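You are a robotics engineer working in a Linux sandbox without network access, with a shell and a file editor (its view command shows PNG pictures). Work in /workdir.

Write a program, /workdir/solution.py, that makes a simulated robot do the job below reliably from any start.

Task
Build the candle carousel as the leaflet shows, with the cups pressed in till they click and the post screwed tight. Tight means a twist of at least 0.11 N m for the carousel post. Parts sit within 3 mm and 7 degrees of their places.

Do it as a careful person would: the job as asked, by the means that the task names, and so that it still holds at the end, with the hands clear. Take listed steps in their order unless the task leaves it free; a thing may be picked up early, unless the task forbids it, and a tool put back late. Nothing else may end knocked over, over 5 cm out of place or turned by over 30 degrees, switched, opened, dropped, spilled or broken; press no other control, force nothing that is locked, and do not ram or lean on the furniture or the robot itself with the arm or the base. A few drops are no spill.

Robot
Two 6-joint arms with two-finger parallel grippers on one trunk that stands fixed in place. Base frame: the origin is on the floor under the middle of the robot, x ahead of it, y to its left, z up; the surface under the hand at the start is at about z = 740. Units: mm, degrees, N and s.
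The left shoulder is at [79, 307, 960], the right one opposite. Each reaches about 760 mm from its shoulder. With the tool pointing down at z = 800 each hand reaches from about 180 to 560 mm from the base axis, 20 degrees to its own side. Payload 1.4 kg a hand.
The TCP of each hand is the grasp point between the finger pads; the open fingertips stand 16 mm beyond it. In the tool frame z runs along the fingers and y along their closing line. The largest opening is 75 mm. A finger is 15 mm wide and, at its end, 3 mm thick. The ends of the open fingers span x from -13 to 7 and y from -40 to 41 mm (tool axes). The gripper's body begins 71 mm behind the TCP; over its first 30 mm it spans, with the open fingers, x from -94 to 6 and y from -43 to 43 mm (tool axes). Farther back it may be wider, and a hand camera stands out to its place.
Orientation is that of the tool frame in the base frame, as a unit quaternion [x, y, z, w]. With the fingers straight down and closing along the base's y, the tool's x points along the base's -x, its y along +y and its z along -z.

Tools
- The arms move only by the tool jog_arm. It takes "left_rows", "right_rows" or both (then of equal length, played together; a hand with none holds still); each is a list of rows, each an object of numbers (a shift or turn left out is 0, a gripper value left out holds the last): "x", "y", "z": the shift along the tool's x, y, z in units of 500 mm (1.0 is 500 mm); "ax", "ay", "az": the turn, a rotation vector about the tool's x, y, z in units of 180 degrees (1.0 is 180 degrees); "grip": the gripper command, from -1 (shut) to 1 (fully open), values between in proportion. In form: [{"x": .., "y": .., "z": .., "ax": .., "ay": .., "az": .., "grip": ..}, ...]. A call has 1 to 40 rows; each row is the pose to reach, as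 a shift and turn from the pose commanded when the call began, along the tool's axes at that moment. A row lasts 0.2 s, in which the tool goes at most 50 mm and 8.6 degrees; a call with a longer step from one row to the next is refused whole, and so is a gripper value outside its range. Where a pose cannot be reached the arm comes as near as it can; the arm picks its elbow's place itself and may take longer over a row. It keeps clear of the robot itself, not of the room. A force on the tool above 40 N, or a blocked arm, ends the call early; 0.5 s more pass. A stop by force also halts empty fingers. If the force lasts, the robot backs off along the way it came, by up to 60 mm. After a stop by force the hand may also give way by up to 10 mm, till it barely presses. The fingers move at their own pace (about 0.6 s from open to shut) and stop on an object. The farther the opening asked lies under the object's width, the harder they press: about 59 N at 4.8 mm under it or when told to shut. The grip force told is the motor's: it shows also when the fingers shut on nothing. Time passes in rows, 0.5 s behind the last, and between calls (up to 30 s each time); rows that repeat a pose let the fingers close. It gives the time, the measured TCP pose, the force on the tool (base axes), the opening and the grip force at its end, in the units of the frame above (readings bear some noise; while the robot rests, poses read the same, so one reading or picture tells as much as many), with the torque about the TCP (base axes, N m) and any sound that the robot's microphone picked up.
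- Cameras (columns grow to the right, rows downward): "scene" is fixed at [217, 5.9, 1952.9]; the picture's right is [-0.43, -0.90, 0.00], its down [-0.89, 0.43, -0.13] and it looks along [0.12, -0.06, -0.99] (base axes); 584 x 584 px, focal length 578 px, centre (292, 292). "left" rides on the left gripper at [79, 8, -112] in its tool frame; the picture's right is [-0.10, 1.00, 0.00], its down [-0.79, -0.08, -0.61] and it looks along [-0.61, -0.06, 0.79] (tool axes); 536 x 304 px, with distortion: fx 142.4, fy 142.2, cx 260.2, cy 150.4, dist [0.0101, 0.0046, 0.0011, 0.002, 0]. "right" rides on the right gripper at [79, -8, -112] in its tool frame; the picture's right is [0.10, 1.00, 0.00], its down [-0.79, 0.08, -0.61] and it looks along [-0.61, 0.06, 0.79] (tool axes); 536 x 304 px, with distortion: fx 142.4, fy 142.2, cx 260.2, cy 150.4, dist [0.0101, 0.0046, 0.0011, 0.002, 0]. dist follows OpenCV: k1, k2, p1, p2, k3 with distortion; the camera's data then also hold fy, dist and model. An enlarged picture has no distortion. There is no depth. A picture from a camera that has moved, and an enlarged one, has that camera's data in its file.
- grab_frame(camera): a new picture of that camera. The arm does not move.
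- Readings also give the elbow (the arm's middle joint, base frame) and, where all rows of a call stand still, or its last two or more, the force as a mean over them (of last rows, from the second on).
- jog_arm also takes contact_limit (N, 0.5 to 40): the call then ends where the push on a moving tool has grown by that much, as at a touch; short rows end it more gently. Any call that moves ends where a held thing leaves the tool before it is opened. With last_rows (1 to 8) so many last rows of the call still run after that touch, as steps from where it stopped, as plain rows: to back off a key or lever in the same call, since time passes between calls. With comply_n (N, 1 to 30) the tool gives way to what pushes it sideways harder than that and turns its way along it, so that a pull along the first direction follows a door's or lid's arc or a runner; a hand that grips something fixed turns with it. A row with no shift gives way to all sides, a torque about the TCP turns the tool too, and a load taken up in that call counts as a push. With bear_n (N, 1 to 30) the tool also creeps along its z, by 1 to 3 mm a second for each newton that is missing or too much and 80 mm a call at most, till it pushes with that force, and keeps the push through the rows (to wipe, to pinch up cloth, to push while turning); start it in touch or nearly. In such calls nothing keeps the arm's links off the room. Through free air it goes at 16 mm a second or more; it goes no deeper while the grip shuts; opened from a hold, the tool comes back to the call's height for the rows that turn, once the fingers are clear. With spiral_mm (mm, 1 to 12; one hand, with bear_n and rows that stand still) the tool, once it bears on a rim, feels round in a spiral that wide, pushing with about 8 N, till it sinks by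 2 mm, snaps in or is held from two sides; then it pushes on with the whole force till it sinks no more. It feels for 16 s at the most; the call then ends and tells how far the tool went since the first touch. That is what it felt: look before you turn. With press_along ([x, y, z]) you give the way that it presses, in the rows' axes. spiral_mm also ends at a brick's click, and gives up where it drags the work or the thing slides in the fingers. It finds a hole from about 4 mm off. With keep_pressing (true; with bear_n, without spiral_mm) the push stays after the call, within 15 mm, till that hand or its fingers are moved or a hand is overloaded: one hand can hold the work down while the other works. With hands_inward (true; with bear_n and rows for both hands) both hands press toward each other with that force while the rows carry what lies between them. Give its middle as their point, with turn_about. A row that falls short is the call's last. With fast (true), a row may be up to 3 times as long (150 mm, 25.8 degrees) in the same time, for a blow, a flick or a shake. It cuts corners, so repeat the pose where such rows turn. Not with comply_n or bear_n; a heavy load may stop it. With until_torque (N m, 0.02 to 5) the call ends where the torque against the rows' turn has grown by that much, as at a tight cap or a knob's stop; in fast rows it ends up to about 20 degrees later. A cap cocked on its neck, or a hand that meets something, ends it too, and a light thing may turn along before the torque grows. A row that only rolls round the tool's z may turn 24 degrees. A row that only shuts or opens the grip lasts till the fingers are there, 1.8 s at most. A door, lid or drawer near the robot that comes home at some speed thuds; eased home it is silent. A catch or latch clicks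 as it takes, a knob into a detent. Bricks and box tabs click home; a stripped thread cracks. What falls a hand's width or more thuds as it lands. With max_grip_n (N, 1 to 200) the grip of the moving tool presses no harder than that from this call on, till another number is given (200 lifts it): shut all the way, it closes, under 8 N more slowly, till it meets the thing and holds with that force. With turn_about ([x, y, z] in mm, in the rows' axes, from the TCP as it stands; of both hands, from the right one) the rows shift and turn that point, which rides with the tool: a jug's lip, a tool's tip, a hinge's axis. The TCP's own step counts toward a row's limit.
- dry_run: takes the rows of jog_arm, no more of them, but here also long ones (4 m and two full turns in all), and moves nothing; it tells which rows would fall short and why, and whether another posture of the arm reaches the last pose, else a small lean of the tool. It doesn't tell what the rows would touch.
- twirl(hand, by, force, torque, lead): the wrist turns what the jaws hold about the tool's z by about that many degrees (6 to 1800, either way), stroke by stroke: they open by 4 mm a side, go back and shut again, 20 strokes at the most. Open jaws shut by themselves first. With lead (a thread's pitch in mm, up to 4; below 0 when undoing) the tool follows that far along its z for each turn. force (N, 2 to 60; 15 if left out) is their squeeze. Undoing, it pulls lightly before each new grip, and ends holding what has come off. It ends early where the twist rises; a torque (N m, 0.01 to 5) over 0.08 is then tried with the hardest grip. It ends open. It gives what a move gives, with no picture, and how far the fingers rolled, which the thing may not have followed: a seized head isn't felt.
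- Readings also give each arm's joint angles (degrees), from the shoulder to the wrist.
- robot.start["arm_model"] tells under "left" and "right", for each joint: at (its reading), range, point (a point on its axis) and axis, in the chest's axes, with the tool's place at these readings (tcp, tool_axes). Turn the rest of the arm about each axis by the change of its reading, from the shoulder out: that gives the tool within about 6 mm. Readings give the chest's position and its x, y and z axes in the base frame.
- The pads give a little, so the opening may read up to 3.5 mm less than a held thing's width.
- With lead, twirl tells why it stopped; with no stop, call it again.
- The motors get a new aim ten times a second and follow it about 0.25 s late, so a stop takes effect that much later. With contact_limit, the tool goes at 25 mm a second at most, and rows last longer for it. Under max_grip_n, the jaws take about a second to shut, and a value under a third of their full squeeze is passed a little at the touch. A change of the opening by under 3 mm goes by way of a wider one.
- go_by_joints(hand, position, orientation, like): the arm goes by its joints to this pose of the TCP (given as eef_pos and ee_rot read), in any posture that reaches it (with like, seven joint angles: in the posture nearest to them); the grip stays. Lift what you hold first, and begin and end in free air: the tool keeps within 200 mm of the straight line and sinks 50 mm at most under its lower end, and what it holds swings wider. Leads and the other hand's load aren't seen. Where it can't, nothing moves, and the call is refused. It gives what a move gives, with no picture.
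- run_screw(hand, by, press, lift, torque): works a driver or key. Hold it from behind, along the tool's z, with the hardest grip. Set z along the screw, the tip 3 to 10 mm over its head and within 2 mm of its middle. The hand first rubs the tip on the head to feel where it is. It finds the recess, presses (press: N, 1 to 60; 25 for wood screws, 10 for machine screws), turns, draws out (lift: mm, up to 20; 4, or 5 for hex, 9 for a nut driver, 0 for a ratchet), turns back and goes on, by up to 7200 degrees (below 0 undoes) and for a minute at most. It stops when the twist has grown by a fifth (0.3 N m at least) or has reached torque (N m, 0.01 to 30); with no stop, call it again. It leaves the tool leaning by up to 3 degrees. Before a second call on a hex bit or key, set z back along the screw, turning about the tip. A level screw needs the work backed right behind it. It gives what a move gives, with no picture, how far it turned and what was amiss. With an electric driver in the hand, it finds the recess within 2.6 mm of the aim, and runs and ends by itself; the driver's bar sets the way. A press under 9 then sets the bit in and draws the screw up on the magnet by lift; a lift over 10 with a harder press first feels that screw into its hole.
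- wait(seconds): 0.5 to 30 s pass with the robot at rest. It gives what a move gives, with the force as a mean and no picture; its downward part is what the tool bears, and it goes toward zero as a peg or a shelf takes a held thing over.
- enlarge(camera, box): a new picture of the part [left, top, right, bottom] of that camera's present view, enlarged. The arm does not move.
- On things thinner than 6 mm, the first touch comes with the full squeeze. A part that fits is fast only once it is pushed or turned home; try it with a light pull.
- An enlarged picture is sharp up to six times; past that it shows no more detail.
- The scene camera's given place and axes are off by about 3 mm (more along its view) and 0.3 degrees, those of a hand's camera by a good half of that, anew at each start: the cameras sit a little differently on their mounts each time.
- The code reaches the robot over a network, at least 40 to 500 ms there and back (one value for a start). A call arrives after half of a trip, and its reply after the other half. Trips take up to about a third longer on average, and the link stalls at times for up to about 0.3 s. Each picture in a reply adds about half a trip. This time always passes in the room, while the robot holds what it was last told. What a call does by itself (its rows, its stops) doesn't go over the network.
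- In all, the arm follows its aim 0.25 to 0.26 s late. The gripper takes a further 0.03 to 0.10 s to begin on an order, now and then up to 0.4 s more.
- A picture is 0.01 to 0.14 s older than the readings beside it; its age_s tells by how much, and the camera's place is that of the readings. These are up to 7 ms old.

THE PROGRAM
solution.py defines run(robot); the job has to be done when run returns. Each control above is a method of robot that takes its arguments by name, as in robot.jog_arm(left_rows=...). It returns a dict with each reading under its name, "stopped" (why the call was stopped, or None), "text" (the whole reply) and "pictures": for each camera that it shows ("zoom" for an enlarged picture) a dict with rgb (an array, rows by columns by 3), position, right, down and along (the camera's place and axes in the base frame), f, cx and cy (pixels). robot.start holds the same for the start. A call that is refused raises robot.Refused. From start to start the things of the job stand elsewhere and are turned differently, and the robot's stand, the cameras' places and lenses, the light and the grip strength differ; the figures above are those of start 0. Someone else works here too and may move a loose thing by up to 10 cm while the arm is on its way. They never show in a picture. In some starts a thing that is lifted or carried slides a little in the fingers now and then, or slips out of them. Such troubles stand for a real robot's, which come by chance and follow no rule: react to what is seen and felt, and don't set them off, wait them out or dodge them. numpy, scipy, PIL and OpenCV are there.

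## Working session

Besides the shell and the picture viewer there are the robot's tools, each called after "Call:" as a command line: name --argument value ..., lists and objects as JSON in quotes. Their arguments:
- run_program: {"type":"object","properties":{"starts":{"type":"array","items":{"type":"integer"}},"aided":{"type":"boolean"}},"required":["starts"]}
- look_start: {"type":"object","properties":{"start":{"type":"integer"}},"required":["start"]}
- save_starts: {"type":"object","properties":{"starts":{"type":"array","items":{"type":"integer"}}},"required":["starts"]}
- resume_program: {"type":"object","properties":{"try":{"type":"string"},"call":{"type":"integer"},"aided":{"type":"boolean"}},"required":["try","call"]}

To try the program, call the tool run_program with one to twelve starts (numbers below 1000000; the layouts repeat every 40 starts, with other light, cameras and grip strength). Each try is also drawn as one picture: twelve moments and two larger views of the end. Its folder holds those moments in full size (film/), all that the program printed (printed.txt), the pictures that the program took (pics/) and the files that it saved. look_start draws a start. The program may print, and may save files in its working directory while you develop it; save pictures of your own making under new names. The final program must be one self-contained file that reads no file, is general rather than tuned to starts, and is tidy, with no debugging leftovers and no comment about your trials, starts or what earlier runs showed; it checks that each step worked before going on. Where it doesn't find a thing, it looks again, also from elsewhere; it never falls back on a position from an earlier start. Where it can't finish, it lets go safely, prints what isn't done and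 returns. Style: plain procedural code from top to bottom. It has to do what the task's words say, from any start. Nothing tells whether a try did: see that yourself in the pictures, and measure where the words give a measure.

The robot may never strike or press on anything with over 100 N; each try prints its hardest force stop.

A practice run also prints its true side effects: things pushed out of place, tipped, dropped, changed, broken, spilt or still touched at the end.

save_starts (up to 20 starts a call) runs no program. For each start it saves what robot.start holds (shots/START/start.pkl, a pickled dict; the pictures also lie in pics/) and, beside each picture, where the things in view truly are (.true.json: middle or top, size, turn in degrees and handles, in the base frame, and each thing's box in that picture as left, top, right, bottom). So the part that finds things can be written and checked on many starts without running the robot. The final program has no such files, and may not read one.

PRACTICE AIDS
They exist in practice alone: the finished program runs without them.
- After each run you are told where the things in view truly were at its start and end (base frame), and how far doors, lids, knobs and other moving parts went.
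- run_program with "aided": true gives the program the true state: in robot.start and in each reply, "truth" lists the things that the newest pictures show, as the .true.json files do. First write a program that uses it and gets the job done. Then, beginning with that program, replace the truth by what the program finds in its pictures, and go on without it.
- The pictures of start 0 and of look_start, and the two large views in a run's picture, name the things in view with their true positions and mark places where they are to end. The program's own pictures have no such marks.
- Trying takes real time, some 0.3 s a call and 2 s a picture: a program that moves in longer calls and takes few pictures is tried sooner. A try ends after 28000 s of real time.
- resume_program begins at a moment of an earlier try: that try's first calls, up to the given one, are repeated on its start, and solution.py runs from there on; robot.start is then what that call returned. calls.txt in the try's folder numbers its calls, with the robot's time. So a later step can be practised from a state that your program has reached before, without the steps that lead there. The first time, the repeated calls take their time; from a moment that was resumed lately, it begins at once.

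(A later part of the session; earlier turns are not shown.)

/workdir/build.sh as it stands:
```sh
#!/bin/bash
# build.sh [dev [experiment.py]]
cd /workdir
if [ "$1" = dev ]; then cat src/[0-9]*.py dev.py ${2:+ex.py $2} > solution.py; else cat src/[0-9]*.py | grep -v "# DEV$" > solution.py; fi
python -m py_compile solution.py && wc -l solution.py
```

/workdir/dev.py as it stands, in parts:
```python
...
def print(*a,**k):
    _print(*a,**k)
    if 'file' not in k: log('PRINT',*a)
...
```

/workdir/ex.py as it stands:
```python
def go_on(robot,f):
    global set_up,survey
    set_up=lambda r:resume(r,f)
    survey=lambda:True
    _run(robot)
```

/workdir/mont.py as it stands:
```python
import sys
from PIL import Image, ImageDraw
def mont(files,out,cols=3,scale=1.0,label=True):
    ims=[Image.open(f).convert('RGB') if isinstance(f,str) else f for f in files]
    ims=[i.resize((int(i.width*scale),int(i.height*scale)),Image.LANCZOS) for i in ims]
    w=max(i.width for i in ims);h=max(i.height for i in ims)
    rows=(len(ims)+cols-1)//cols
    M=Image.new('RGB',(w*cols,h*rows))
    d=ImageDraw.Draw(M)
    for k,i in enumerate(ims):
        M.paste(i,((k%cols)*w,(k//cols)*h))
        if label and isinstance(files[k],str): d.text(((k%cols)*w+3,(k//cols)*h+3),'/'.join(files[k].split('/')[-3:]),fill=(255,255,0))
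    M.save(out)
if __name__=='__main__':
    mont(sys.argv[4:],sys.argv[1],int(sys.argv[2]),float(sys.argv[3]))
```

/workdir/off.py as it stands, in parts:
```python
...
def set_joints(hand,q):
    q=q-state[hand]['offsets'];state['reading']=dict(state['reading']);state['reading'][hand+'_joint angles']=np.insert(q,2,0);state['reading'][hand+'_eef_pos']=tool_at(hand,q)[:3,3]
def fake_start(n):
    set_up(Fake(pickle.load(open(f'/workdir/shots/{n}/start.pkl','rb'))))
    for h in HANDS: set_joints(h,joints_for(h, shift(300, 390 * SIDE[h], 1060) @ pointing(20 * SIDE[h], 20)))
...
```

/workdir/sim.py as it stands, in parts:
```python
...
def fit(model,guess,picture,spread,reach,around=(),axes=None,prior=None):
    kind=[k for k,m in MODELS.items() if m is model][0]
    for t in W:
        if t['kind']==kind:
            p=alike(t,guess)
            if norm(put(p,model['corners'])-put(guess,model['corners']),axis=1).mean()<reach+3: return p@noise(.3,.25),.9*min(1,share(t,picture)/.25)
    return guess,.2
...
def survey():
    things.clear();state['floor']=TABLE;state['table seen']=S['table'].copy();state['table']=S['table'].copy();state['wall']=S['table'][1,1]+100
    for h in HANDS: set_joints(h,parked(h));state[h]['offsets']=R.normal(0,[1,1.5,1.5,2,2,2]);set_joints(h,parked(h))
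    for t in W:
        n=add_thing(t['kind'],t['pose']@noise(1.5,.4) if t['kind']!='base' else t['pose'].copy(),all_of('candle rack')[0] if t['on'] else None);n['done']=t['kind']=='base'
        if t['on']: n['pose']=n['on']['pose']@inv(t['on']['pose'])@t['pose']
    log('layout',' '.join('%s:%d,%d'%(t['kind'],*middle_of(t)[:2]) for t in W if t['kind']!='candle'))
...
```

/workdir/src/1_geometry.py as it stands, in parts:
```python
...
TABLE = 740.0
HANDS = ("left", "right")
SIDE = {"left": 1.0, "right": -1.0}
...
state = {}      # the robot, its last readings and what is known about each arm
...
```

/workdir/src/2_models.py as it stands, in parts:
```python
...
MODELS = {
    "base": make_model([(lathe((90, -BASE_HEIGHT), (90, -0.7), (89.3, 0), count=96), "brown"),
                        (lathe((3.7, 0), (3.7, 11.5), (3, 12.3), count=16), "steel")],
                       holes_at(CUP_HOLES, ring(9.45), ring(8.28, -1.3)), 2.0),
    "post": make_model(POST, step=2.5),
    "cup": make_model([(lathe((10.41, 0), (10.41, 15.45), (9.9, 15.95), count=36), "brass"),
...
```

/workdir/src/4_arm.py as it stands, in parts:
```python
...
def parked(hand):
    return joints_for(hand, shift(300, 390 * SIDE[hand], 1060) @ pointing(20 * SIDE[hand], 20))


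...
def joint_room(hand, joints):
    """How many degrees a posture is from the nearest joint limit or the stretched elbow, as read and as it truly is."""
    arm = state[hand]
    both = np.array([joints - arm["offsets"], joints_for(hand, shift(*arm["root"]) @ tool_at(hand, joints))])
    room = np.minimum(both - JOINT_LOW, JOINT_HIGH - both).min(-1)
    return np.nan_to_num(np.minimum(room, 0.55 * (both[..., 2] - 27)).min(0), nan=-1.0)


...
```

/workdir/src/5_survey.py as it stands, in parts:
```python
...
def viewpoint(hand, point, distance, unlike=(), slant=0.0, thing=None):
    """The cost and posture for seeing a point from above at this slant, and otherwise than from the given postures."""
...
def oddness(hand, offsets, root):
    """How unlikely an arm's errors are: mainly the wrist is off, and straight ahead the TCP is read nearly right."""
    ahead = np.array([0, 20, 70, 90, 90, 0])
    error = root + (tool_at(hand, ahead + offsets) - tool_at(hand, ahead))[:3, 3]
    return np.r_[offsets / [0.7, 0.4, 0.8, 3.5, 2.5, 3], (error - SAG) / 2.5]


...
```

```bash
cd /workdir && cat src/8_job.py; cat dev.py; cat off.py
```

```text
# ---------------------------------------------------------------- the job

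def carry_carousel():
    """Take the carousel to where the arms work better, if there is such a place and it is seen to be free."""
    base, seen = all_of("base")[0], []
    while plan := plan_carry(base):
        hand, grasp, width, hover, goal = plan
        near = [thing for thing in others(base, *seen) if thing["kind"] in PARTS and not thing["on"]
                and norm((middle_of(thing) - goal[:3, 3])[:2]) < 220]
        for thing in near:
            inspect(thing)
        seen += near
        if not near:
            log('carry', hand, base["pose"][:2, 3], goal[:2, 3], tilt_of(grasp))  # DEV
            state["carousel goal"] = goal
            pick(hand, base, grasp, width, hover)
            deliver(hand)
            return


def deliver(hand):
    """Take what is in the hand to its seat and see that it sits there, or put it on the table."""
    part = state[hand]["load"]
    goal, seat = (state["carousel goal"], None) if part["kind"] == "base" else plan_delivery(hand)
    if seat is None:
        set_down(hand, goal)
        part["unsure"] = True
        return
    insert(hand, goal, *seat)
    if part["done"] and not part["fast"]:
        check_seat(hand, part)


def advance(kind):
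    """Do the next thing toward building in the parts of this kind."""
    base, loaded = all_of("base")[0], [hand for hand in HANDS if state[hand]["load"]]
    inspected = [thing for thing in things if thing["unsure"] and not is_held(thing) and (thing["done"] or not loaded)]
    for thing in inspected:
        inspect(thing)
    if loaded:
        return deliver(loaded[0])
    waiting = [part for part in all_of(kind) if not part["done"]]
    if not free_seats(kind):
        return None
    if not waiting:
        state["fallen"].add(kind)
        if not find_all({kind: len(all_of(kind)) + 1}, table_pictures(0)):
            raise Trouble(f"a {kind} was not found")
        return None
    part = state["part"] = min(waiting, key=lambda part: (part["failures"] // 2, -part["moves"],
                                                          norm(middle_of(part) - middle_of(base))))
    if kind == "post" and part["on"] is base:
        return screw(part)
    if not done_of("hub") and state["carried for"].count(kind) < 2 + part["failures"] // 2:
        state["carried for"].append(kind)
        return carry_carousel()
    part = (None if done_of("hub") else hemmed_in()) or part
    part = state["part"] = in_the_way(part) or part
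    if not state["hub turns"] and not any(part is thing for thing in inspected):
        inspect(part)
    if sweep := plan_nudge(part):
        return nudge(part, *sweep)
    hand, grasp, width, degrees = plan_pick(part)
    if degrees:
        return turn_hub(all_of("hub")[0], degrees)
    pick(hand, part, grasp, width, HOVER[part["kind"]])
    return deliver(hand)


def is_held(thing):
    return any(state[hand]["load"] is root_of(thing) for hand in HANDS)


def note_fall(part):
    """Note where a part that has slipped out is likely to be: in a seat that was right below it, or on the table."""
    kind = part["kind"]
    part["unsure"] = True
    for support, number in free_seats(kind) if kind == state["step"] and (kind != "cup" or state["clicked"]) else ():
        seat = seat_pose(kind, support, number)
        error = inv(seat) @ part["pose"]
        if norm(error[:2, 3]) < 5 and error[2, 3] < PARTS[kind]["depth"] + 10 and tilt_of(error) < 10:
            relocate(part, seat @ turn(Z, yaw_of(error)))
            part.update(on=support, seat=number, done=kind != "post", fast=kind == "cup")
            return
    relocate(part, on_table(part))
    state["fallen"].add(kind)


def recover():
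    """After a mishap: take the push off, note where it happened and what has slipped out, and get the hands clear."""
    call("wait", seconds=2)
    state["hub turns"] = 0
    for hand in HANDS:
        arm = state[hand]
        part = arm["load"]
        relax(hand)
        if arm["top"] is not None:
            arm["barred"].append(joints_of(hand))
        if part and not holds(hand):
            relocate(part, load_pose(hand))
            note_fall(part)
            arm["load"] = None
        if not arm["load"] and arm["top"] is not None:
            unclasp(hand)
        rise(hand)


def attempt(step, *arguments):
    """Take a step; tells whether it went without a mishap."""
    try:
        step(*arguments)
        return True
    except (Trouble, ValueError, state["robot"].Refused) as trouble:
        state["last trouble"] = str(trouble)
        log('TROUBLE', trouble, __import__("traceback").format_exc() * isinstance(trouble, ValueError))  # DEV
        return False


def build(kind):
    """Build in all parts of one kind; tells whether that worked."""
    state["step"], mishaps = kind, 0
    for _ in range(30 + 16 * PARTS[kind]["count"]):
        if len(done_of(kind)) == PARTS[kind]["count"] or not free_seats(kind) or mishaps > 12:
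            break
        before = len(done_of(kind))
        if not attempt(advance, kind):
            mishaps += 1
            (state["part"] or all_of("base")[0])["failures"] += 1
            attempt(recover)
        if len(done_of(kind)) > before:
            mishaps = 0
            for hand in HANDS:
                state[hand]["barred"].clear()
        checkpoint(kind)  # DEV
    return len(done_of(kind)) == PARTS[kind]["count"]


def review():
    """Look the loosely sitting parts over once more; one that is out of place is to do again."""
    hub = all_of("hub")[0]
    inspect(hub)
    for part in done_of("vane") + done_of("candle"):
        check_seat(min(HANDS, key=lambda hand: norm(tool_of(hand)[:3, 3] - middle_of(hub))), part)


def clear_hand(hand):
    """Put down what the hand still holds, and take it out of the way."""
    part = state[hand]["load"]
    if part:
        set_down(hand, state["carousel goal"] if part["kind"] == "base" else plan_set_aside(hand))
    park(hand)


def run(robot):
    set_up(robot)
    if any(attempt(survey) for _ in range(3)):
        for _ in range(4):
            if not all(build(kind) for kind in PARTS):
                break
            if attempt(review) and all(len(done_of(kind)) == part["count"] for kind, part in PARTS.items()):
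                break
    for hand in HANDS:
        if not attempt(clear_hand, hand):
            attempt(recover)
            attempt(clear_hand, hand)
    missing = [f"{part['count'] - len(done_of(kind))} x {kind}" for kind, part in PARTS.items()
               if len(done_of(kind)) < part["count"]]
    print(f"Not built in: {', '.join(missing)} ({state['last trouble']})." if missing else "The carousel is built.")


# ======== development hooks (not part of the solution)
import pickle as _pk, time as _tm, traceback as _tb, os as _os
np.set_printoptions(precision=2,suppress=True,linewidth=170)
_L=open('dev.txt','w');_D=dict(n=0,calls=0,truth={},rec=[],t0=_tm.time());_os.makedirs('ov',exist_ok=True)
def log(*a): print(f"[{_D['calls']}]",*a,file=_L,flush=True)
_print=print
def print(*a,**k):
    _print(*a,**k)
    if 'file' not in k: log('PRINT',*a)
class _Robot:
    def __init__(s,r): s.r=r;s.start=r.start;s.Refused=r.Refused;_D['truth0']=r.start.get('truth')
    def __getattr__(s,n):
        def f(**k):
            _D['calls']+=1;r=getattr(s.r,n)(**k)
            if r.get('truth'): _D['truth']=r['truth']
            if r.get('stopped'): log('STOP',n,r['stopped'])
            t=r['text']
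            if n!='enlarge':
                ex=[l for l in t.split('\n') if not any(l.startswith(x) for x in('time','left_','right_','chest','left joints','right joints'))]
                if ex: log('TEXT',n,' | '.join(ex)[:400])
            return r
        return f
_develop=develop
def develop(camera,raw):
    p=_develop(camera,raw);p['rgb']=raw['rgb'];p['id']=_D['calls'];p['cam']=camera
    _pk.dump({k:v for k,v in p.items() if k not in('shares','lab','rgb','hidden')}|dict(hidden=cv2.imencode('.png',p['hidden'])[1],things=[(t['kind'],t['pose']) for t in things],tone=state['table tone',camera],truth=_D['truth']),open(f"ov/{p['id']:04d}.pkl",'wb'))
    return p
def overlay(picture,items,name,around=()):
    im=picture['rgb'].copy()
    for model,pose in items:
        index,outline,_=visible_edges(model,pose,picture,around)
        for (u,v),o in zip(project(picture,put(pose,model['point'][index])),outline):
            im[int(v),int(u)]=(0,255,0) if o else (255,0,255)
    cv2.putText(im,name,(3,im.shape[0]-6),0,.5,(255,255,0));cv2.imwrite(f"ov/{name.split()[0]}.png",im[...,::-1])
_recognise=recognise
def recognise(kind,picture,place,*a,**k):
    pose,q=_recognise(kind,picture,place,*a,**k);_D['n']+=1
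    log('recognise',kind,'pic',picture['id'],place.round(),'q %.2f'%q,'' if pose is None else (put(pose,[MODELS[kind]['middle']])[0].round(1),Rotation.from_matrix(pose[:3,:3]).as_euler('ZYX',degrees=True).round()),'t%.0f'%(_tm.time()-_D['t0']))
    if pose is not None: overlay(picture,[(MODELS[kind],pose)],f"{picture['id']:04d}_{_D['n']}_{kind.replace(' ','')} {q:.2f}")
    return pose,q
_solve=solve_offsets
def solve_offsets(base):
    _solve(base);log('offsets',state['left']['offsets'],state['left']['root'].round(1),state['right']['offsets'],state['right']['root'].round(1),base['pose'][:2,3],'%.1f'%yaw_of(base['pose']))
_calcam=calibrate_camera
def calibrate_camera(hand):
    r=_calcam(hand);log('mount',hand,r,state[hand]['told mount'][:3,3],state[hand]['mount'][:3,3]);return r
_NAMES={'base':'carousel base','candle':'small red candle','hub':'rotor hub','vane':'rotor vane','cup':'candle cup','post':'carousel post'}
def dump_things(truth=None):
    for t in things:
        m=middle_of(t);o=''
        c=[x for x in (truth or _D['truth0'] or []) if x['name']==_NAMES.get(t['kind'],t['kind'])]
        if c: x=min(c,key=lambda x:norm(m-x['centre']));o=f"err {m-x['centre']} true yaw {x['yaw']} tilt {x['tilt']}"
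        log('THING',t['kind'],m.round(1),Rotation.from_matrix(t['pose'][:3,:3]).as_euler('ZYX',degrees=True).round(),'done' if t['done'] else '',o)
def checkpoint(name): _pk.dump(({k:v for k,v in state.items() if k!='robot'},things,state['robot'].start),open(f"cp{_D['calls']}.pkl",'wb'));log('CHECKPOINT',name,'t %.0f'%state['reading']['time'],'real %.0f'%(_tm.time()-_D['t0']))
_survey=survey
def survey():
    r=_survey();dump_things();log('table',state['table'].ravel());checkpoint('survey');return r
_fit=fit
def _watch(f,*a,**k):
    global fit
    best=[]
    def g(m,gu,p,*x,**kk):
        r=_fit(m,gu,p,*x,**kk);best.append((r[1],r[0],p,m));return r
    fit=g
    try: return f(*a,**k),best,None
    except Trouble as e: return None,best,e
    finally: fit=_fit
_find=find
def find(thing,picture,*a,**k):
    old=thing['pose'];pose,q=_find(thing,picture,*a,**k);_D['n']+=1;kind=thing['kind'].replace(' ','')
    log('see',kind,'q %.2f'%q,'at',pose[:3,3].round(1),Rotation.from_matrix(pose[:3,:3]).as_euler('ZYX',degrees=True).round(1),'d',(pose-old)[:3,3].round(1),'rot %.1f'%norm(as_step(inv(old)@pose)[3:]))
    overlay(picture,[(MODELS[thing['kind']],pose)],f"{picture['id']:04d}_{_D['n']}_{kind} {q:.2f}",others(thing));return pose,q
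_sight_load=sight_load
def sight_load(hand):
    a=state[hand];old=a['in hand'];r,best,e=_watch(_sight_load,hand)
    if best:
        q,pose,p,m=max([best[0]]+[(b[0]-.03,*b[1:]) for b in best[1:]],key=lambda b:b[0]);_D['n']+=1
        log('load',a['load']['kind'],'q %.2f first %.2f'%(q,best[0][0]),'change',as_step(shift(z=-10)@a['in hand']@inv(old)@shift(z=10)).round(1),'w',opening_of(hand));overlay(p,[(m,pose)],f"{p['id']:04d}_{_D['n']}_load {q:.2f}")
    if e: raise e
    return r
_follow=follow
def follow(hand,path,*a,**k):
    q0=joints_of(hand);s0=state[hand]['slack'].copy();r=_follow(hand,path,*a,**k);path=[q0,*path]
    _D['rec'].append((hand,q0,np.array(path[-1]),s0,state[hand]['slack'].copy(),joints_of(hand),_D['calls'],len(path)));_pk.dump(_D['rec'],open('moves.pkl','wb'))
    if _D.get('moves'): log('MOVE want',path[-1]-q0,'miss',joints_of(hand)-path[-1],'mm',(tool_of(hand)-tool_at(hand,path[-1]))[:3,3])
    return r
def resume(robot,f):
    s,t,start=_pk.load(open(f,'rb'));state.clear();state.update(s,robot=robot,reading=robot.start if 'left_eef_pos' in robot.start else s['reading']);things[:]=t;robot.start=start
    for h in HANDS: state[h].setdefault('push',np.zeros(6));state[h].setdefault('force',None)
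    for t in things:
        for k,v in dict(failures=0,seat=None,unsure=False,moves=0,views=[],fast=t['done'] and t['kind'] in('post','cup')).items(): t.setdefault(k,v)
    for h in HANDS: state[h].setdefault('top',None);state[h].setdefault('barred',[])
    for k,v in {'in vain':[],'step':None,'hub turns':0,'clicked':False,'carried for':[],'last trouble':'','part':things[0]}.items(): state.setdefault(k,v)
    things[0]['done']=True
    state.setdefault('table seen',np.array([[200.,state['table'][0,1]],[state['table'][1,0]-100,state['table'][1,1]]]))
    _D['calls']=int(f.split('cp')[-1][:-4])
def rd(hand,tag=''):
    r=state['reading'];log('READ',tag,tool_of(hand)[:3,3],'F',r[hand+'_contact_force'],'T',r[hand+'_torque'],'w',r[hand+'_grip_width'],r[hand+'_grasp_force'])
_run=run
def run(robot):
    robot=_Robot(robot)
    try: globals().get('experiment',_run)(robot)
    except Exception: log(_tb.format_exc());_print(_tb.format_exc()[-600:])
    log('END real %.0f s cpu %.0f s'%(_tm.time()-_D['t0'],_tm.process_time()),'rss',__import__('resource').getrusage(0).ru_maxrss//1000)
"""offline harness: loads the sources without run()"""
import glob,pickle,json,time,os,sys
for _f in sorted(glob.glob('/workdir/src/[0-9]*.py')): exec(compile(open(_f).read(),_f,'exec'))
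np.set_printoptions(precision=2,suppress=True,linewidth=170)
class Fake:
    def __init__(s,start): s.start=start
def set_joints(hand,q):
    q=q-state[hand]['offsets'];state['reading']=dict(state['reading']);state['reading'][hand+'_joint angles']=np.insert(q,2,0);state['reading'][hand+'_eef_pos']=tool_at(hand,q)[:3,3]
def fake_start(n):
    set_up(Fake(pickle.load(open(f'/workdir/shots/{n}/start.pkl','rb'))))
    for h in HANDS: set_joints(h,joints_for(h, shift(300, 390 * SIDE[h], 1060) @ pointing(20 * SIDE[h], 20)))
def load_checkpoint(f):
    s,t,start=pickle.load(open(f,'rb'));state.clear();state.update(s,robot=Fake(start));things[:]=t;[state[h].setdefault('barred',[]) for h in HANDS];state.setdefault('step',None);state.setdefault('in vain',[])
def load_pic(run,i,set_things=True):
    p=pickle.load(open(f'{run}/ov/{i:04d}.pkl','rb'));L=sorted(glob.glob(f'{run}/ov/*.pkl'));k=L.index(f'{run}/ov/{i:04d}.pkl')-len(L);rgb=cv2.imread(sorted(glob.glob(f'{run}/pics/*_zoom.png'),key=lambda f:int(os.path.basename(f).split('_')[0]))[k])[...,::-1].copy()
    state['table tone',p['cam']]=p['tone'];p['rgb']=rgb;p['hidden']=cv2.imdecode(p['hidden'],0);p['shares']=colour_shares(p['cam'],rgb)
    p['lab']=cv2.GaussianBlur(cv2.cvtColor(rgb.astype(np.float32)/255,cv2.COLOR_RGB2Lab),(0,0),0.8)
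    p.setdefault('screens',p.get('fingers',[])+[ConvexHull(SHELF['solids'][0][0]-[12,0,0]).equations])
    if set_things: things.clear();[add_thing(*t) for t in p['things']]
    return p
from PIL import Image
from mont import mont
def draw(picture,items,k=1,around=()):
    im=cv2.resize(picture['rgb'],None,fx=k,fy=k,interpolation=cv2.INTER_CUBIC)
    for model,pose in items:
        index,outline,_=visible_edges(model,pose,picture,around)
        for (u,v),o in zip(project(picture,put(pose,model['point'][index]))*k,outline): im[int(v),int(u)]=(0,255,0) if o else (255,0,255)
    return Image.fromarray(im)
def euler(T): return Rotation.from_matrix(T[:3,:3]).as_euler('ZYX',degrees=True)
def log(*a): print(*a)
```

```bash
cd /workdir && python - <<'E'
s=open('sim.py').read()
s=s.replace("""    kind=[k for k,m in MODELS.items() if m is model][0]
""","""    kind=[k for k,m in MODELS.items() if m is model]
    if not kind: return guess,.9
    kind=kind[0]
""")
s=s.replace("""    for h in HANDS: set_joints(h,parked(h));state[h]['offsets']=R.normal(0,[1,1.5,1.5,2,2,2]);set_joints(h,parked(h))
""","""    for h in HANDS:
        set_joints(h,parked(h));o=state[h]['offsets']=R.normal(0,[.7,.4,.8,3.5,2.5,3]);state[h]['root']=-oddness(h,o,np.zeros(3))[6:]*2.5;set_joints(h,parked(h));state['sightings'].append((h,None,None))
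""")
open('sim.py','w').write(s)
E
(timeout 560 python sim.py 0-6 0.01 0.01 2>&1 | tail -20)
```

```text
0 ok c817 p20 t4 77s moved-cup
1 ok c804 p21 t6 95s moved-vane
2 ok c819 p17 t7 75s 
3 ok c804 p20 t4 97s 
4 ok c829 p20 t7 89s moved-vane
5 ok c837 p21 t7 98s moved-vane drop-candle T:left_arm_was_stopped:_held_thing_l
```

```bash
cd /workdir && cat > vp1.py <<'E'
exec(open('/workdir/off.py').read())
for n in (0,9,27):
    fake_start(n);state['floor']=TABLE+232
    for hand in HANDS:
        out=[]
        for x in (400,300,500):
            c,j=viewpoint(hand,np.array([x,100*SIDE[hand],TABLE]),400);out.append((round(float(c)),float(joint_room(hand,j).round())))
        print(n,hand,out)
fake_start(0);state['floor']=TABLE+232
for hand in HANDS:
    print(hand)
    for x in (340,400,480,560,620):
        row=[]
        for y in (-200,-120,-40,40,100):
            P=[];r=[]
            for d in (340,340,400):
                c,j=viewpoint(hand,np.array([x,y,760.]),d,P);P.append(j);r.append(c)
            row.append('/'.join('%.0f'%c for c in r))
        print(x,row)
    for x in (230,400,570):
        print('table',x,viewpoint(hand,np.array([x,280*SIDE[hand],TABLE]),340)[0].round())
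E
python vp1.py; ls runs | tail -15; grep -h "recognise" runs/042_start24/dev.txt | head -50
```

```text
0 left [(26, 17.0), (20, 10.0), (32, 23.0)]
0 right [(26, 17.0), (20, 10.0), (32, 23.0)]
9 left [(26, 17.0), (20, 10.0), (32, 23.0)]
9 right [(26, 16.0), (20, 10.0), (32, 23.0)]
27 left [(26, 17.0), (20, 10.0), (32, 23.0)]
27 right [(26, 17.0), (20, 10.0), (32, 23.0)]
left
340 ['43/92/90', '37/86/81', '31/80/75', '31/77/74', '31/67/68']
400 ['56/87/113', '37/79/87', '37/85/79', '31/80/73', '31/78/71']
480 ['56/113/134', '43/93/85', '37/79/87', '37/86/79', '37/83/78']
560 ['63/121/132', '56/113/134', '56/87/87', '43/91/83', '37/80/87']
620 ['72/137/140', '63/121/132', '56/113/134', '56/117/92', '43/93/84']
table 230 28.0
table 400 25.0
table 570 45.0
right
340 ['25/57/65', '25/66/64', '31/77/74', '31/80/75', '37/85/79']
400 ['31/67/68', '31/77/70', '31/80/73', '37/82/81', '37/84/87']
480 ['31/80/73', '31/77/79', '37/86/79', '37/80/87', '43/92/89']
560 ['37/86/80', '37/83/87', '43/91/82', '56/86/87', '56/117/92']
620 ['43/91/83', '43/93/87', '56/117/92', '56/113/134', '63/119/126']
table 230 28.0
table 400 25.0
table 570 45.0
040_start52
040_start55
040_start56
041_start44
042_start20
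042_start21
042_start22
042_start23
042_start24
042_start25
042_start26
042_start27
042_start28
042_start29
043_start27
[12] recognise base pic 12 [272. -28. 760.] q 0.85 (array([286.1, -20. , 760.8]), array([48., -0.,  2.])) t14
[14] recognise base pic 14 [286. -20. 761.] q 0.84 (array([284.2, -21.1, 758.9]), array([48.,  0.,  2.])) t18
[16] recognise base pic 16 [298. -31. 756.] q 0.77 (array([297.7, -34.1, 756.2]), array([138.,   0.,   0.])) t23
[18] recognise base pic 18 [298. -31. 756.] q 0.74 (array([298.6, -25.6, 757. ]), array([138.,  -0.,  -0.])) t30
[21] recognise base pic 21 [295. -33. 756.] q 0.86 (array([280. , -16.9, 755.3]), array([47.,  2.,  3.])) t38
[23] recognise base pic 23 [300. -32. 756.] q 0.90 (array([297.9, -29.9, 754.2]), array([46., -0., -0.])) t47
[25] recognise base pic 25 [299. -32. 756.] q 0.87 (array([298.6, -30.7, 756.6]), array([136.,  -1.,   0.])) t54
[27] recognise base pic 27 [299. -32. 756.] q 0.85 (array([296.3, -31.5, 755.8]), array([136.,   0.,   0.])) t63
[30] recognise base pic 30 [298. -31. 756.] q 0.83 (array([295.8, -32.6, 752.3]), array([136.,   0.,   1.])) t75
[50] recognise full rack pic 39 [453. 193. 765.] q 0.98 (array([454.2, 262.9, 837.8]), array([69., -1.,  0.])) t96
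[50] recognise full rack pic 46 [ 371. -342.  765.] q 0.03 (array([ 275.6, -264.7,  840.9]), array([66.,  0.,  0.])) t97
[50] recognise full rack pic 36 [437. 220. 765.] q 0.66 (array([453.4, 263.1, 838.2]), array([69., -1.,  0.])) t99
[50] recognise full rack pic 47 [ 371. -273.  765.] q 0.03 (array([ 311., -361.,  841.]), array([-35.,   0.,  -0.])) t100
[50] recognise full rack pic 47 [429. 195. 765.] q 0.85 (array([444.2, 231.2, 838.2]), array([-111.,   -1.,    0.])) t102
[50] recognise full rack pic 40 [468. 300. 765.] q 0.95 (array([446.9, 244. , 837. ]), array([-111.,    1.,   -0.])) t104
[50] recognise full rack pic 43 [ 364. -314.  765.] q 0.19 (array([ 382.8, -262. ,  842.9]), array([86.,  0., -2.])) t105
[50] recognise full rack pic 44 [ 364. -285.  765.] q 0.08 (array([ 480.2, -381.4,  841.1]), array([-111.,   -0.,   -0.])) t106
[50] recognise full rack pic 37 [444. 269. 765.] q 0.83 (array([417.3, 169.7, 836.5]), array([-111.,    1.,   -0.])) t108
[50] recognise full rack pic 33 [419. 229. 765.] q 0.54 (array([470.9, 255.2, 842.1]), array([68.,  0.,  2.])) t109
[50] recognise full rack pic 36 [ 372. -174.  765.] q 0.09 (array([275.4, -54. , 841.5]), array([109.,   1.,  -0.])) t111
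[50] recognise full rack pic 34 [424. 228. 765.] q 0.47 (array([457.4, 261.2, 837.9]), array([77., -0.,  0.])) t112
[50] recognise full rack pic 33 [ 354. -178.  765.] q 0.36 (array([ 392.6, -287.6,  841.1]), array([-91.,   0.,  -0.])) t113
[50] recognise vane rack pic 46 [ 371. -342.  765.] q 0.81 (array([ 373.6, -307.5,  753.1]), array([90., -2., -4.])) t113
[50] recognise vane rack pic 47 [ 371. -273.  765.] q 0.82 (array([ 374.3, -308.9,  748.4]), array([89.,  0., -3.])) t114
[50] recognise vane rack pic 43 [ 364. -314.  765.] q 0.91 (array([ 370.2, -306. ,  751.4]), array([90., -1., -1.])) t114
[50] recognise vane rack pic 39 [437.  89. 765.] q 0.36 (array([409.4, 155.7, 753. ]), array([108.,   0.,   0.])) t115
[50] recognise vane rack pic 36 [ 372. -174.  765.] q 0.84 (array([ 373.5, -296.9,  745.2]), array([89.,  0., -1.])) t116
[50] recognise vane rack pic 36 [444. 128. 765.] q 0.25 (array([570.5,  42.8, 752.8]), array([140.,  -0.,  -1.])) t116
[50] recognise hub pic 44 [ 247. -231.  760.] q 0.80 (array([ 251.6, -230. ,  760.3]), array([45., -1.,  0.])) t120
[50] recognise hub pic 43 [ 248. -235.  760.] q 0.75 (array([ 251.7, -230. ,  759.4]), array([46., -1.,  0.])) t123
[50] recognise hub pic 33 [ 247. -196.  760.] q 0.89 (array([ 254.1, -222.7,  753. ]), array([-15.,   1.,   1.])) t124
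[50] recognise hub pic 47 [ 287. -228.  760.] q 0.10 (array([ 267.8, -219.1,  762.1]), array([38.,  0.,  0.])) t124
[50] recognise cup pic 39 [499.  34. 755.] q 0.94 (array([502.2,  27.5, 749.1]), array([-0., -0.,  0.])) t124
[50] recognise cup pic 50 [499.   5. 755.] q 0.83 (array([501.6,   9.4, 750.7]), array([ 2.,  0., -1.])) t125
[50] recognise cup pic 34 [195. 452. 755.] q 0.76 (array([192.9, 453.6, 755. ]), array([-1., -0.,  1.])) t125
[50] recognise cup pic 33 [251. 362. 755.] q 0.85 (array([252.5, 362.8, 754.7]), array([2., 1., 0.])) t125
[50] recognise cup pic 33 [239. 275. 755.] q 0.87 (array([240.2, 274.7, 754.8]), array([1., 0., 0.])) t125
[50] recognise vane pic 33 [172. 169. 755.] q 0.00  t128
[50] recognise vane pic 34 [173. 367. 755.] q 0.00  t130
[50] recognise vane pic 49 [ 875. -263.  755.] q 0.25 (array([ 945. , -225.5,  750. ]), array([164.,   4., 145.])) t133
[50] recognise vane pic 50 [ 476. -170.  755.] q 0.96 (array([ 479.3, -181.3,  747.1]), array([ 71.,  -2., -75.])) t134
[50] recognise vane pic 50 [ 478. -308.  755.] q 0.96 (array([ 479.1, -298.7,  748.6]), array([-114.,   -5.,  -75.])) t135
[50] recognise vane pic 40 [914. 343. 755.] q 0.59 (array([855.5, 384.9, 768.2]), array([-62., -22., -38.])) t139
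[50] recognise vane pic 44 [220.  96. 755.] q 0.91 (array([235.4,  95. , 749.9]), array([145.,  -3., -76.])) t139
[50] recognise vane pic 43 [ 235. -358.  755.] q 0.92 (array([ 243.7, -369. ,  751.3]), array([106.,  -4., -74.])) t140
[50] recognise vane pic 39 [453.  19. 755.] q 0.31 (array([444.9,  63. , 753.5]), array([-83.,  21., -74.])) t146
[50] recognise vane pic 47 [ 425. -231.  755.] q 0.95 (array([ 405.2, -238.5,  771.6]), array([ -6., -31., -56.])) t149
[50] recognise vane pic 39 [ 482. -124.  755.] q 0.96 (array([ 482.5, -164. ,  744.9]), array([ 78.,  -1., -74.])) t150
[50] recognise vane pic 46 [ 453. -426.  755.] q 0.90 (array([ 469.4, -425.8,  751. ]), array([165.,  -6., -75.])) t150
[50] recognise vane pic 50 [ 448. -228.  755.] q 0.68 (array([ 468.4, -178.3,  750.7]), array([ 71.,  -3., 104.])) t155
```

```bash
cd /workdir && ./build.sh && awk 'length>120{c++} length>124{print FILENAME": "FNR": "length} END{print c" lines over 120"}' solution.py && python - <<'E'
import ast,builtins,re
src=open('solution.py').read();t=ast.parse(src)
names=[n.name for n in t.body if isinstance(n,(ast.FunctionDef,ast.ClassDef))]+[x.id for n in t.body if isinstance(n,ast.Assign) for g in n.targets for x in ast.walk(g) if isinstance(x,ast.Name)]
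for n in names:
    if len(re.findall(r'\b'+n+r'\b',src))<2: print('unused',n)
used={x.id for x in ast.walk(t) if isinstance(x,ast.Name)}
defined=set(names)|set(dir(builtins))|{a.asname or a.name for n in t.body if isinstance(n,(ast.Import,ast.ImportFrom)) for a in n.names}
for f in t.body:
    if isinstance(f,ast.FunctionDef):
        st={x.id for x in ast.walk(f) if isinstance(x,ast.Name) and isinstance(x.ctx,ast.Store)}|{a.arg for x in ast.walk(f) if isinstance(x,ast.arguments) for a in x.args+[x.vararg,x.kwarg] if a}|{x.name for x in ast.walk(f) if isinstance(x,(ast.FunctionDef,ast.ExceptHandler))}
        ld={x.id for x in ast.walk(f) if isinstance(x,ast.Name) and isinstance(x.ctx,ast.Load)}
        if ld-st-defined: print('undefined',f.name,ld-st-defined)
        u=st-ld-{'_',f.name,None}
        if u: print('unused local',f.name,u)
E
cp old/solution_042dev.py solution.py
```

```text
2281 solution.py
solution.py: 1271: 125
solution.py: 1349: 125
solution.py: 1500: 126
solution.py: 1517: 127
solution.py: 1531: 125
solution.py: 1694: 125
30 lines over 120
unused run
undefined lathe {'count'}
```

```bash
cd /workdir && awk 'length>120 && !/# DEV$/{print FILENAME":"FNR": "$0}' src/*.py; cat ed.py
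```

```text
src/2_models.py:95: POST = [(lathe((10, 14.5), (10, 159), (8, 161)), "wood"), (lathe((12.3, 0), (13, 0.7), (13, 12.5), (11, 14.5)), "brass"),
src/4_arm.py:132:     [(slab((-80, 160 + SHELF_MARGIN), (-430, 430), (812, 877)), "dark"), (lathe((45, 877), (45, 1500), count=12), "dark")]
src/4_arm.py:177:     return np.concatenate([centres_of(*group) for group in groups], 2), np.concatenate([balls[:, 3] for _, balls in groups])
src/4_arm.py:195:                 np.minimum.at(gaps, row, np.max(planes[:, :3] @ centres[row, :, ball].T + planes[:, 3:], 0) - radii[ball])
src/5_survey.py:26: CLUES = {"base": ("brown", 20, 7000, 45, 0.5), "hub": ("brown", 20, 1500, 25, 0.55), "cup": ("brass", 15, 150, 18, 0.55),
src/5_survey.py:71:     """What else a fair fit may be: a disc turned otherwise, a rod slid along, the candles' rack slid or turned round."""
src/5_survey.py:93:                 pose, quality = best_fit(model, alike, picture, spread, search / (1 + (kind in ("base", "hub"))), around)
src/5_survey.py:117:     clues = [(pixels, place, picture) for picture in pictures for pixels, place in patches(picture, colour, height, area)]
src/5_survey.py:183:             spot = np.array([x, 280 * SIDE[hand], TABLE]) + (dice.uniform(-70, 70, 3) * [1, 1.5, 0] if round_number else 0)
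src/5_survey.py:273:             tools[hands == hand] = shift(*own[6:] - state[hand]["root"]) @ tool_at(hand, joints[hands == hand] + own[:6])
src/6_plan.py:41:             grasps += pinches("vane", inv(rest) @ shift(*middle[:2], TABLE + 5) @ flip, 31, -3.5, 12, np.arange(-10, 51, 15))
src/6_plan.py:92:             comfort = (lack(room, 14) ** 2 / 4 + 3 * lack(gap, 8) + lack(40, slant) ** 2 / 40 + 80 * tools[some, Z, Y] ** 2
src/6_plan.py:103:     """For each pose of a part and each grasp, the least cost and its tool pose; round parts may be taken from any side."""
src/6_plan.py:110:         cost[:, widths == width] = rate(hand, alike.reshape(-1, 4, 4), width, HOVER[kind], around).reshape(alike.shape[:3])
src/6_plan.py:119:     """The supports and seat numbers that wait for a part of this kind; vanes go in clockwise, to leave room for the hand."""
src/6_plan.py:123:     seats = [(support, number) for support in done_of(PARTS[kind]["support"]) for number in range(len(PARTS[kind]["seats"]))
src/6_plan.py:222:     return min(rate_grasps(hand, part["kind"], GRASPS[part["kind"]], [grounded(part)], around)[0].min() for hand in HANDS)
src/6_plan.py:270:     motions = [shift(share * NUDGE) @ turn(Z, share * swing + askew) for share, askew in ((1, 0), (0.7, -10), (0.7, 10))]
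src/6_plan.py:271:     k, back, azimuth, lean = grid(np.arange(len(way)), np.arange(12, 70, 8), np.arange(-120, 121, 20), np.arange(-45, 46, 15))
src/6_plan.py:288:     afterwards = picks + remote / 3 + 10 * lack(part_gaps(part, outcomes), 8) + dice.uniform(0, 10 * part["moves"], len(picks))
src/6_plan.py:301:     """Hand, first and last tool pose, width and likely outcome of shifting a part by one end; None if that is needless."""
src/6_plan.py:303:     if part["on"] or corners_of(part)[:, 2].min() > TABLE + 6 or as_it_lies < HARD + 40 * (part["moves"] - part["failures"]):
src/6_plan.py:365:         choices.append((worst.min() + 12 * abs(degrees) / 5 / steps, steps, *np.unravel_index(worst.argmin(), worst.shape)))
src/6_plan.py:374:     """Hand, grasp, width, hover and goal for taking the carousel to where the arms work better; None if it stands well."""
src/7_hands.py:32:     """Correct a thing's pose by a picture, and with it that of the carousel if it is built in; tells whether it shows."""
src/7_hands.py:71:             pose, quality = fit(MODELS[part["kind"]], guess, picture, (2, 0.6, 2, 1, 3, 1.5), 3, with_riders(part)[1:], pads)
src/7_hands.py:123:     ways += resting_ways(kind, picture, middle_of(thing), apart_from(thing), reach) if len(with_riders(thing)) == 1 else []
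src/7_hands.py:207:     """Look whether a part sits in its seat, from where the hand is or else from other places; if not, it is to do again."""
src/7_hands.py:389:     """How far the pressed part is above its seat; for the post, which must not be let go too early, the camera tells."""
src/7_hands.py:447:     Tells whether the twist rose and stopped the turn, and how far the hand hung back as it set off, before that is felt.
def sub(f,old,new):
    f='/workdir/src/'+f if '/' not in f else f
    s=open(f).read();assert s.count(old)==1,(f,old,s.count(old));open(f,'w').write(s.replace(old,new))
def between(f,a,b,new):
    f='/workdir/src/'+f if '/' not in f else f
    s=open(f).read();assert s.count(a)==1,(f,a,s.count(a));i=s.index(a);j=s.index(b,i+1) if b else len(s);open(f,'w').write(s[:i]+new+s[j:])
```

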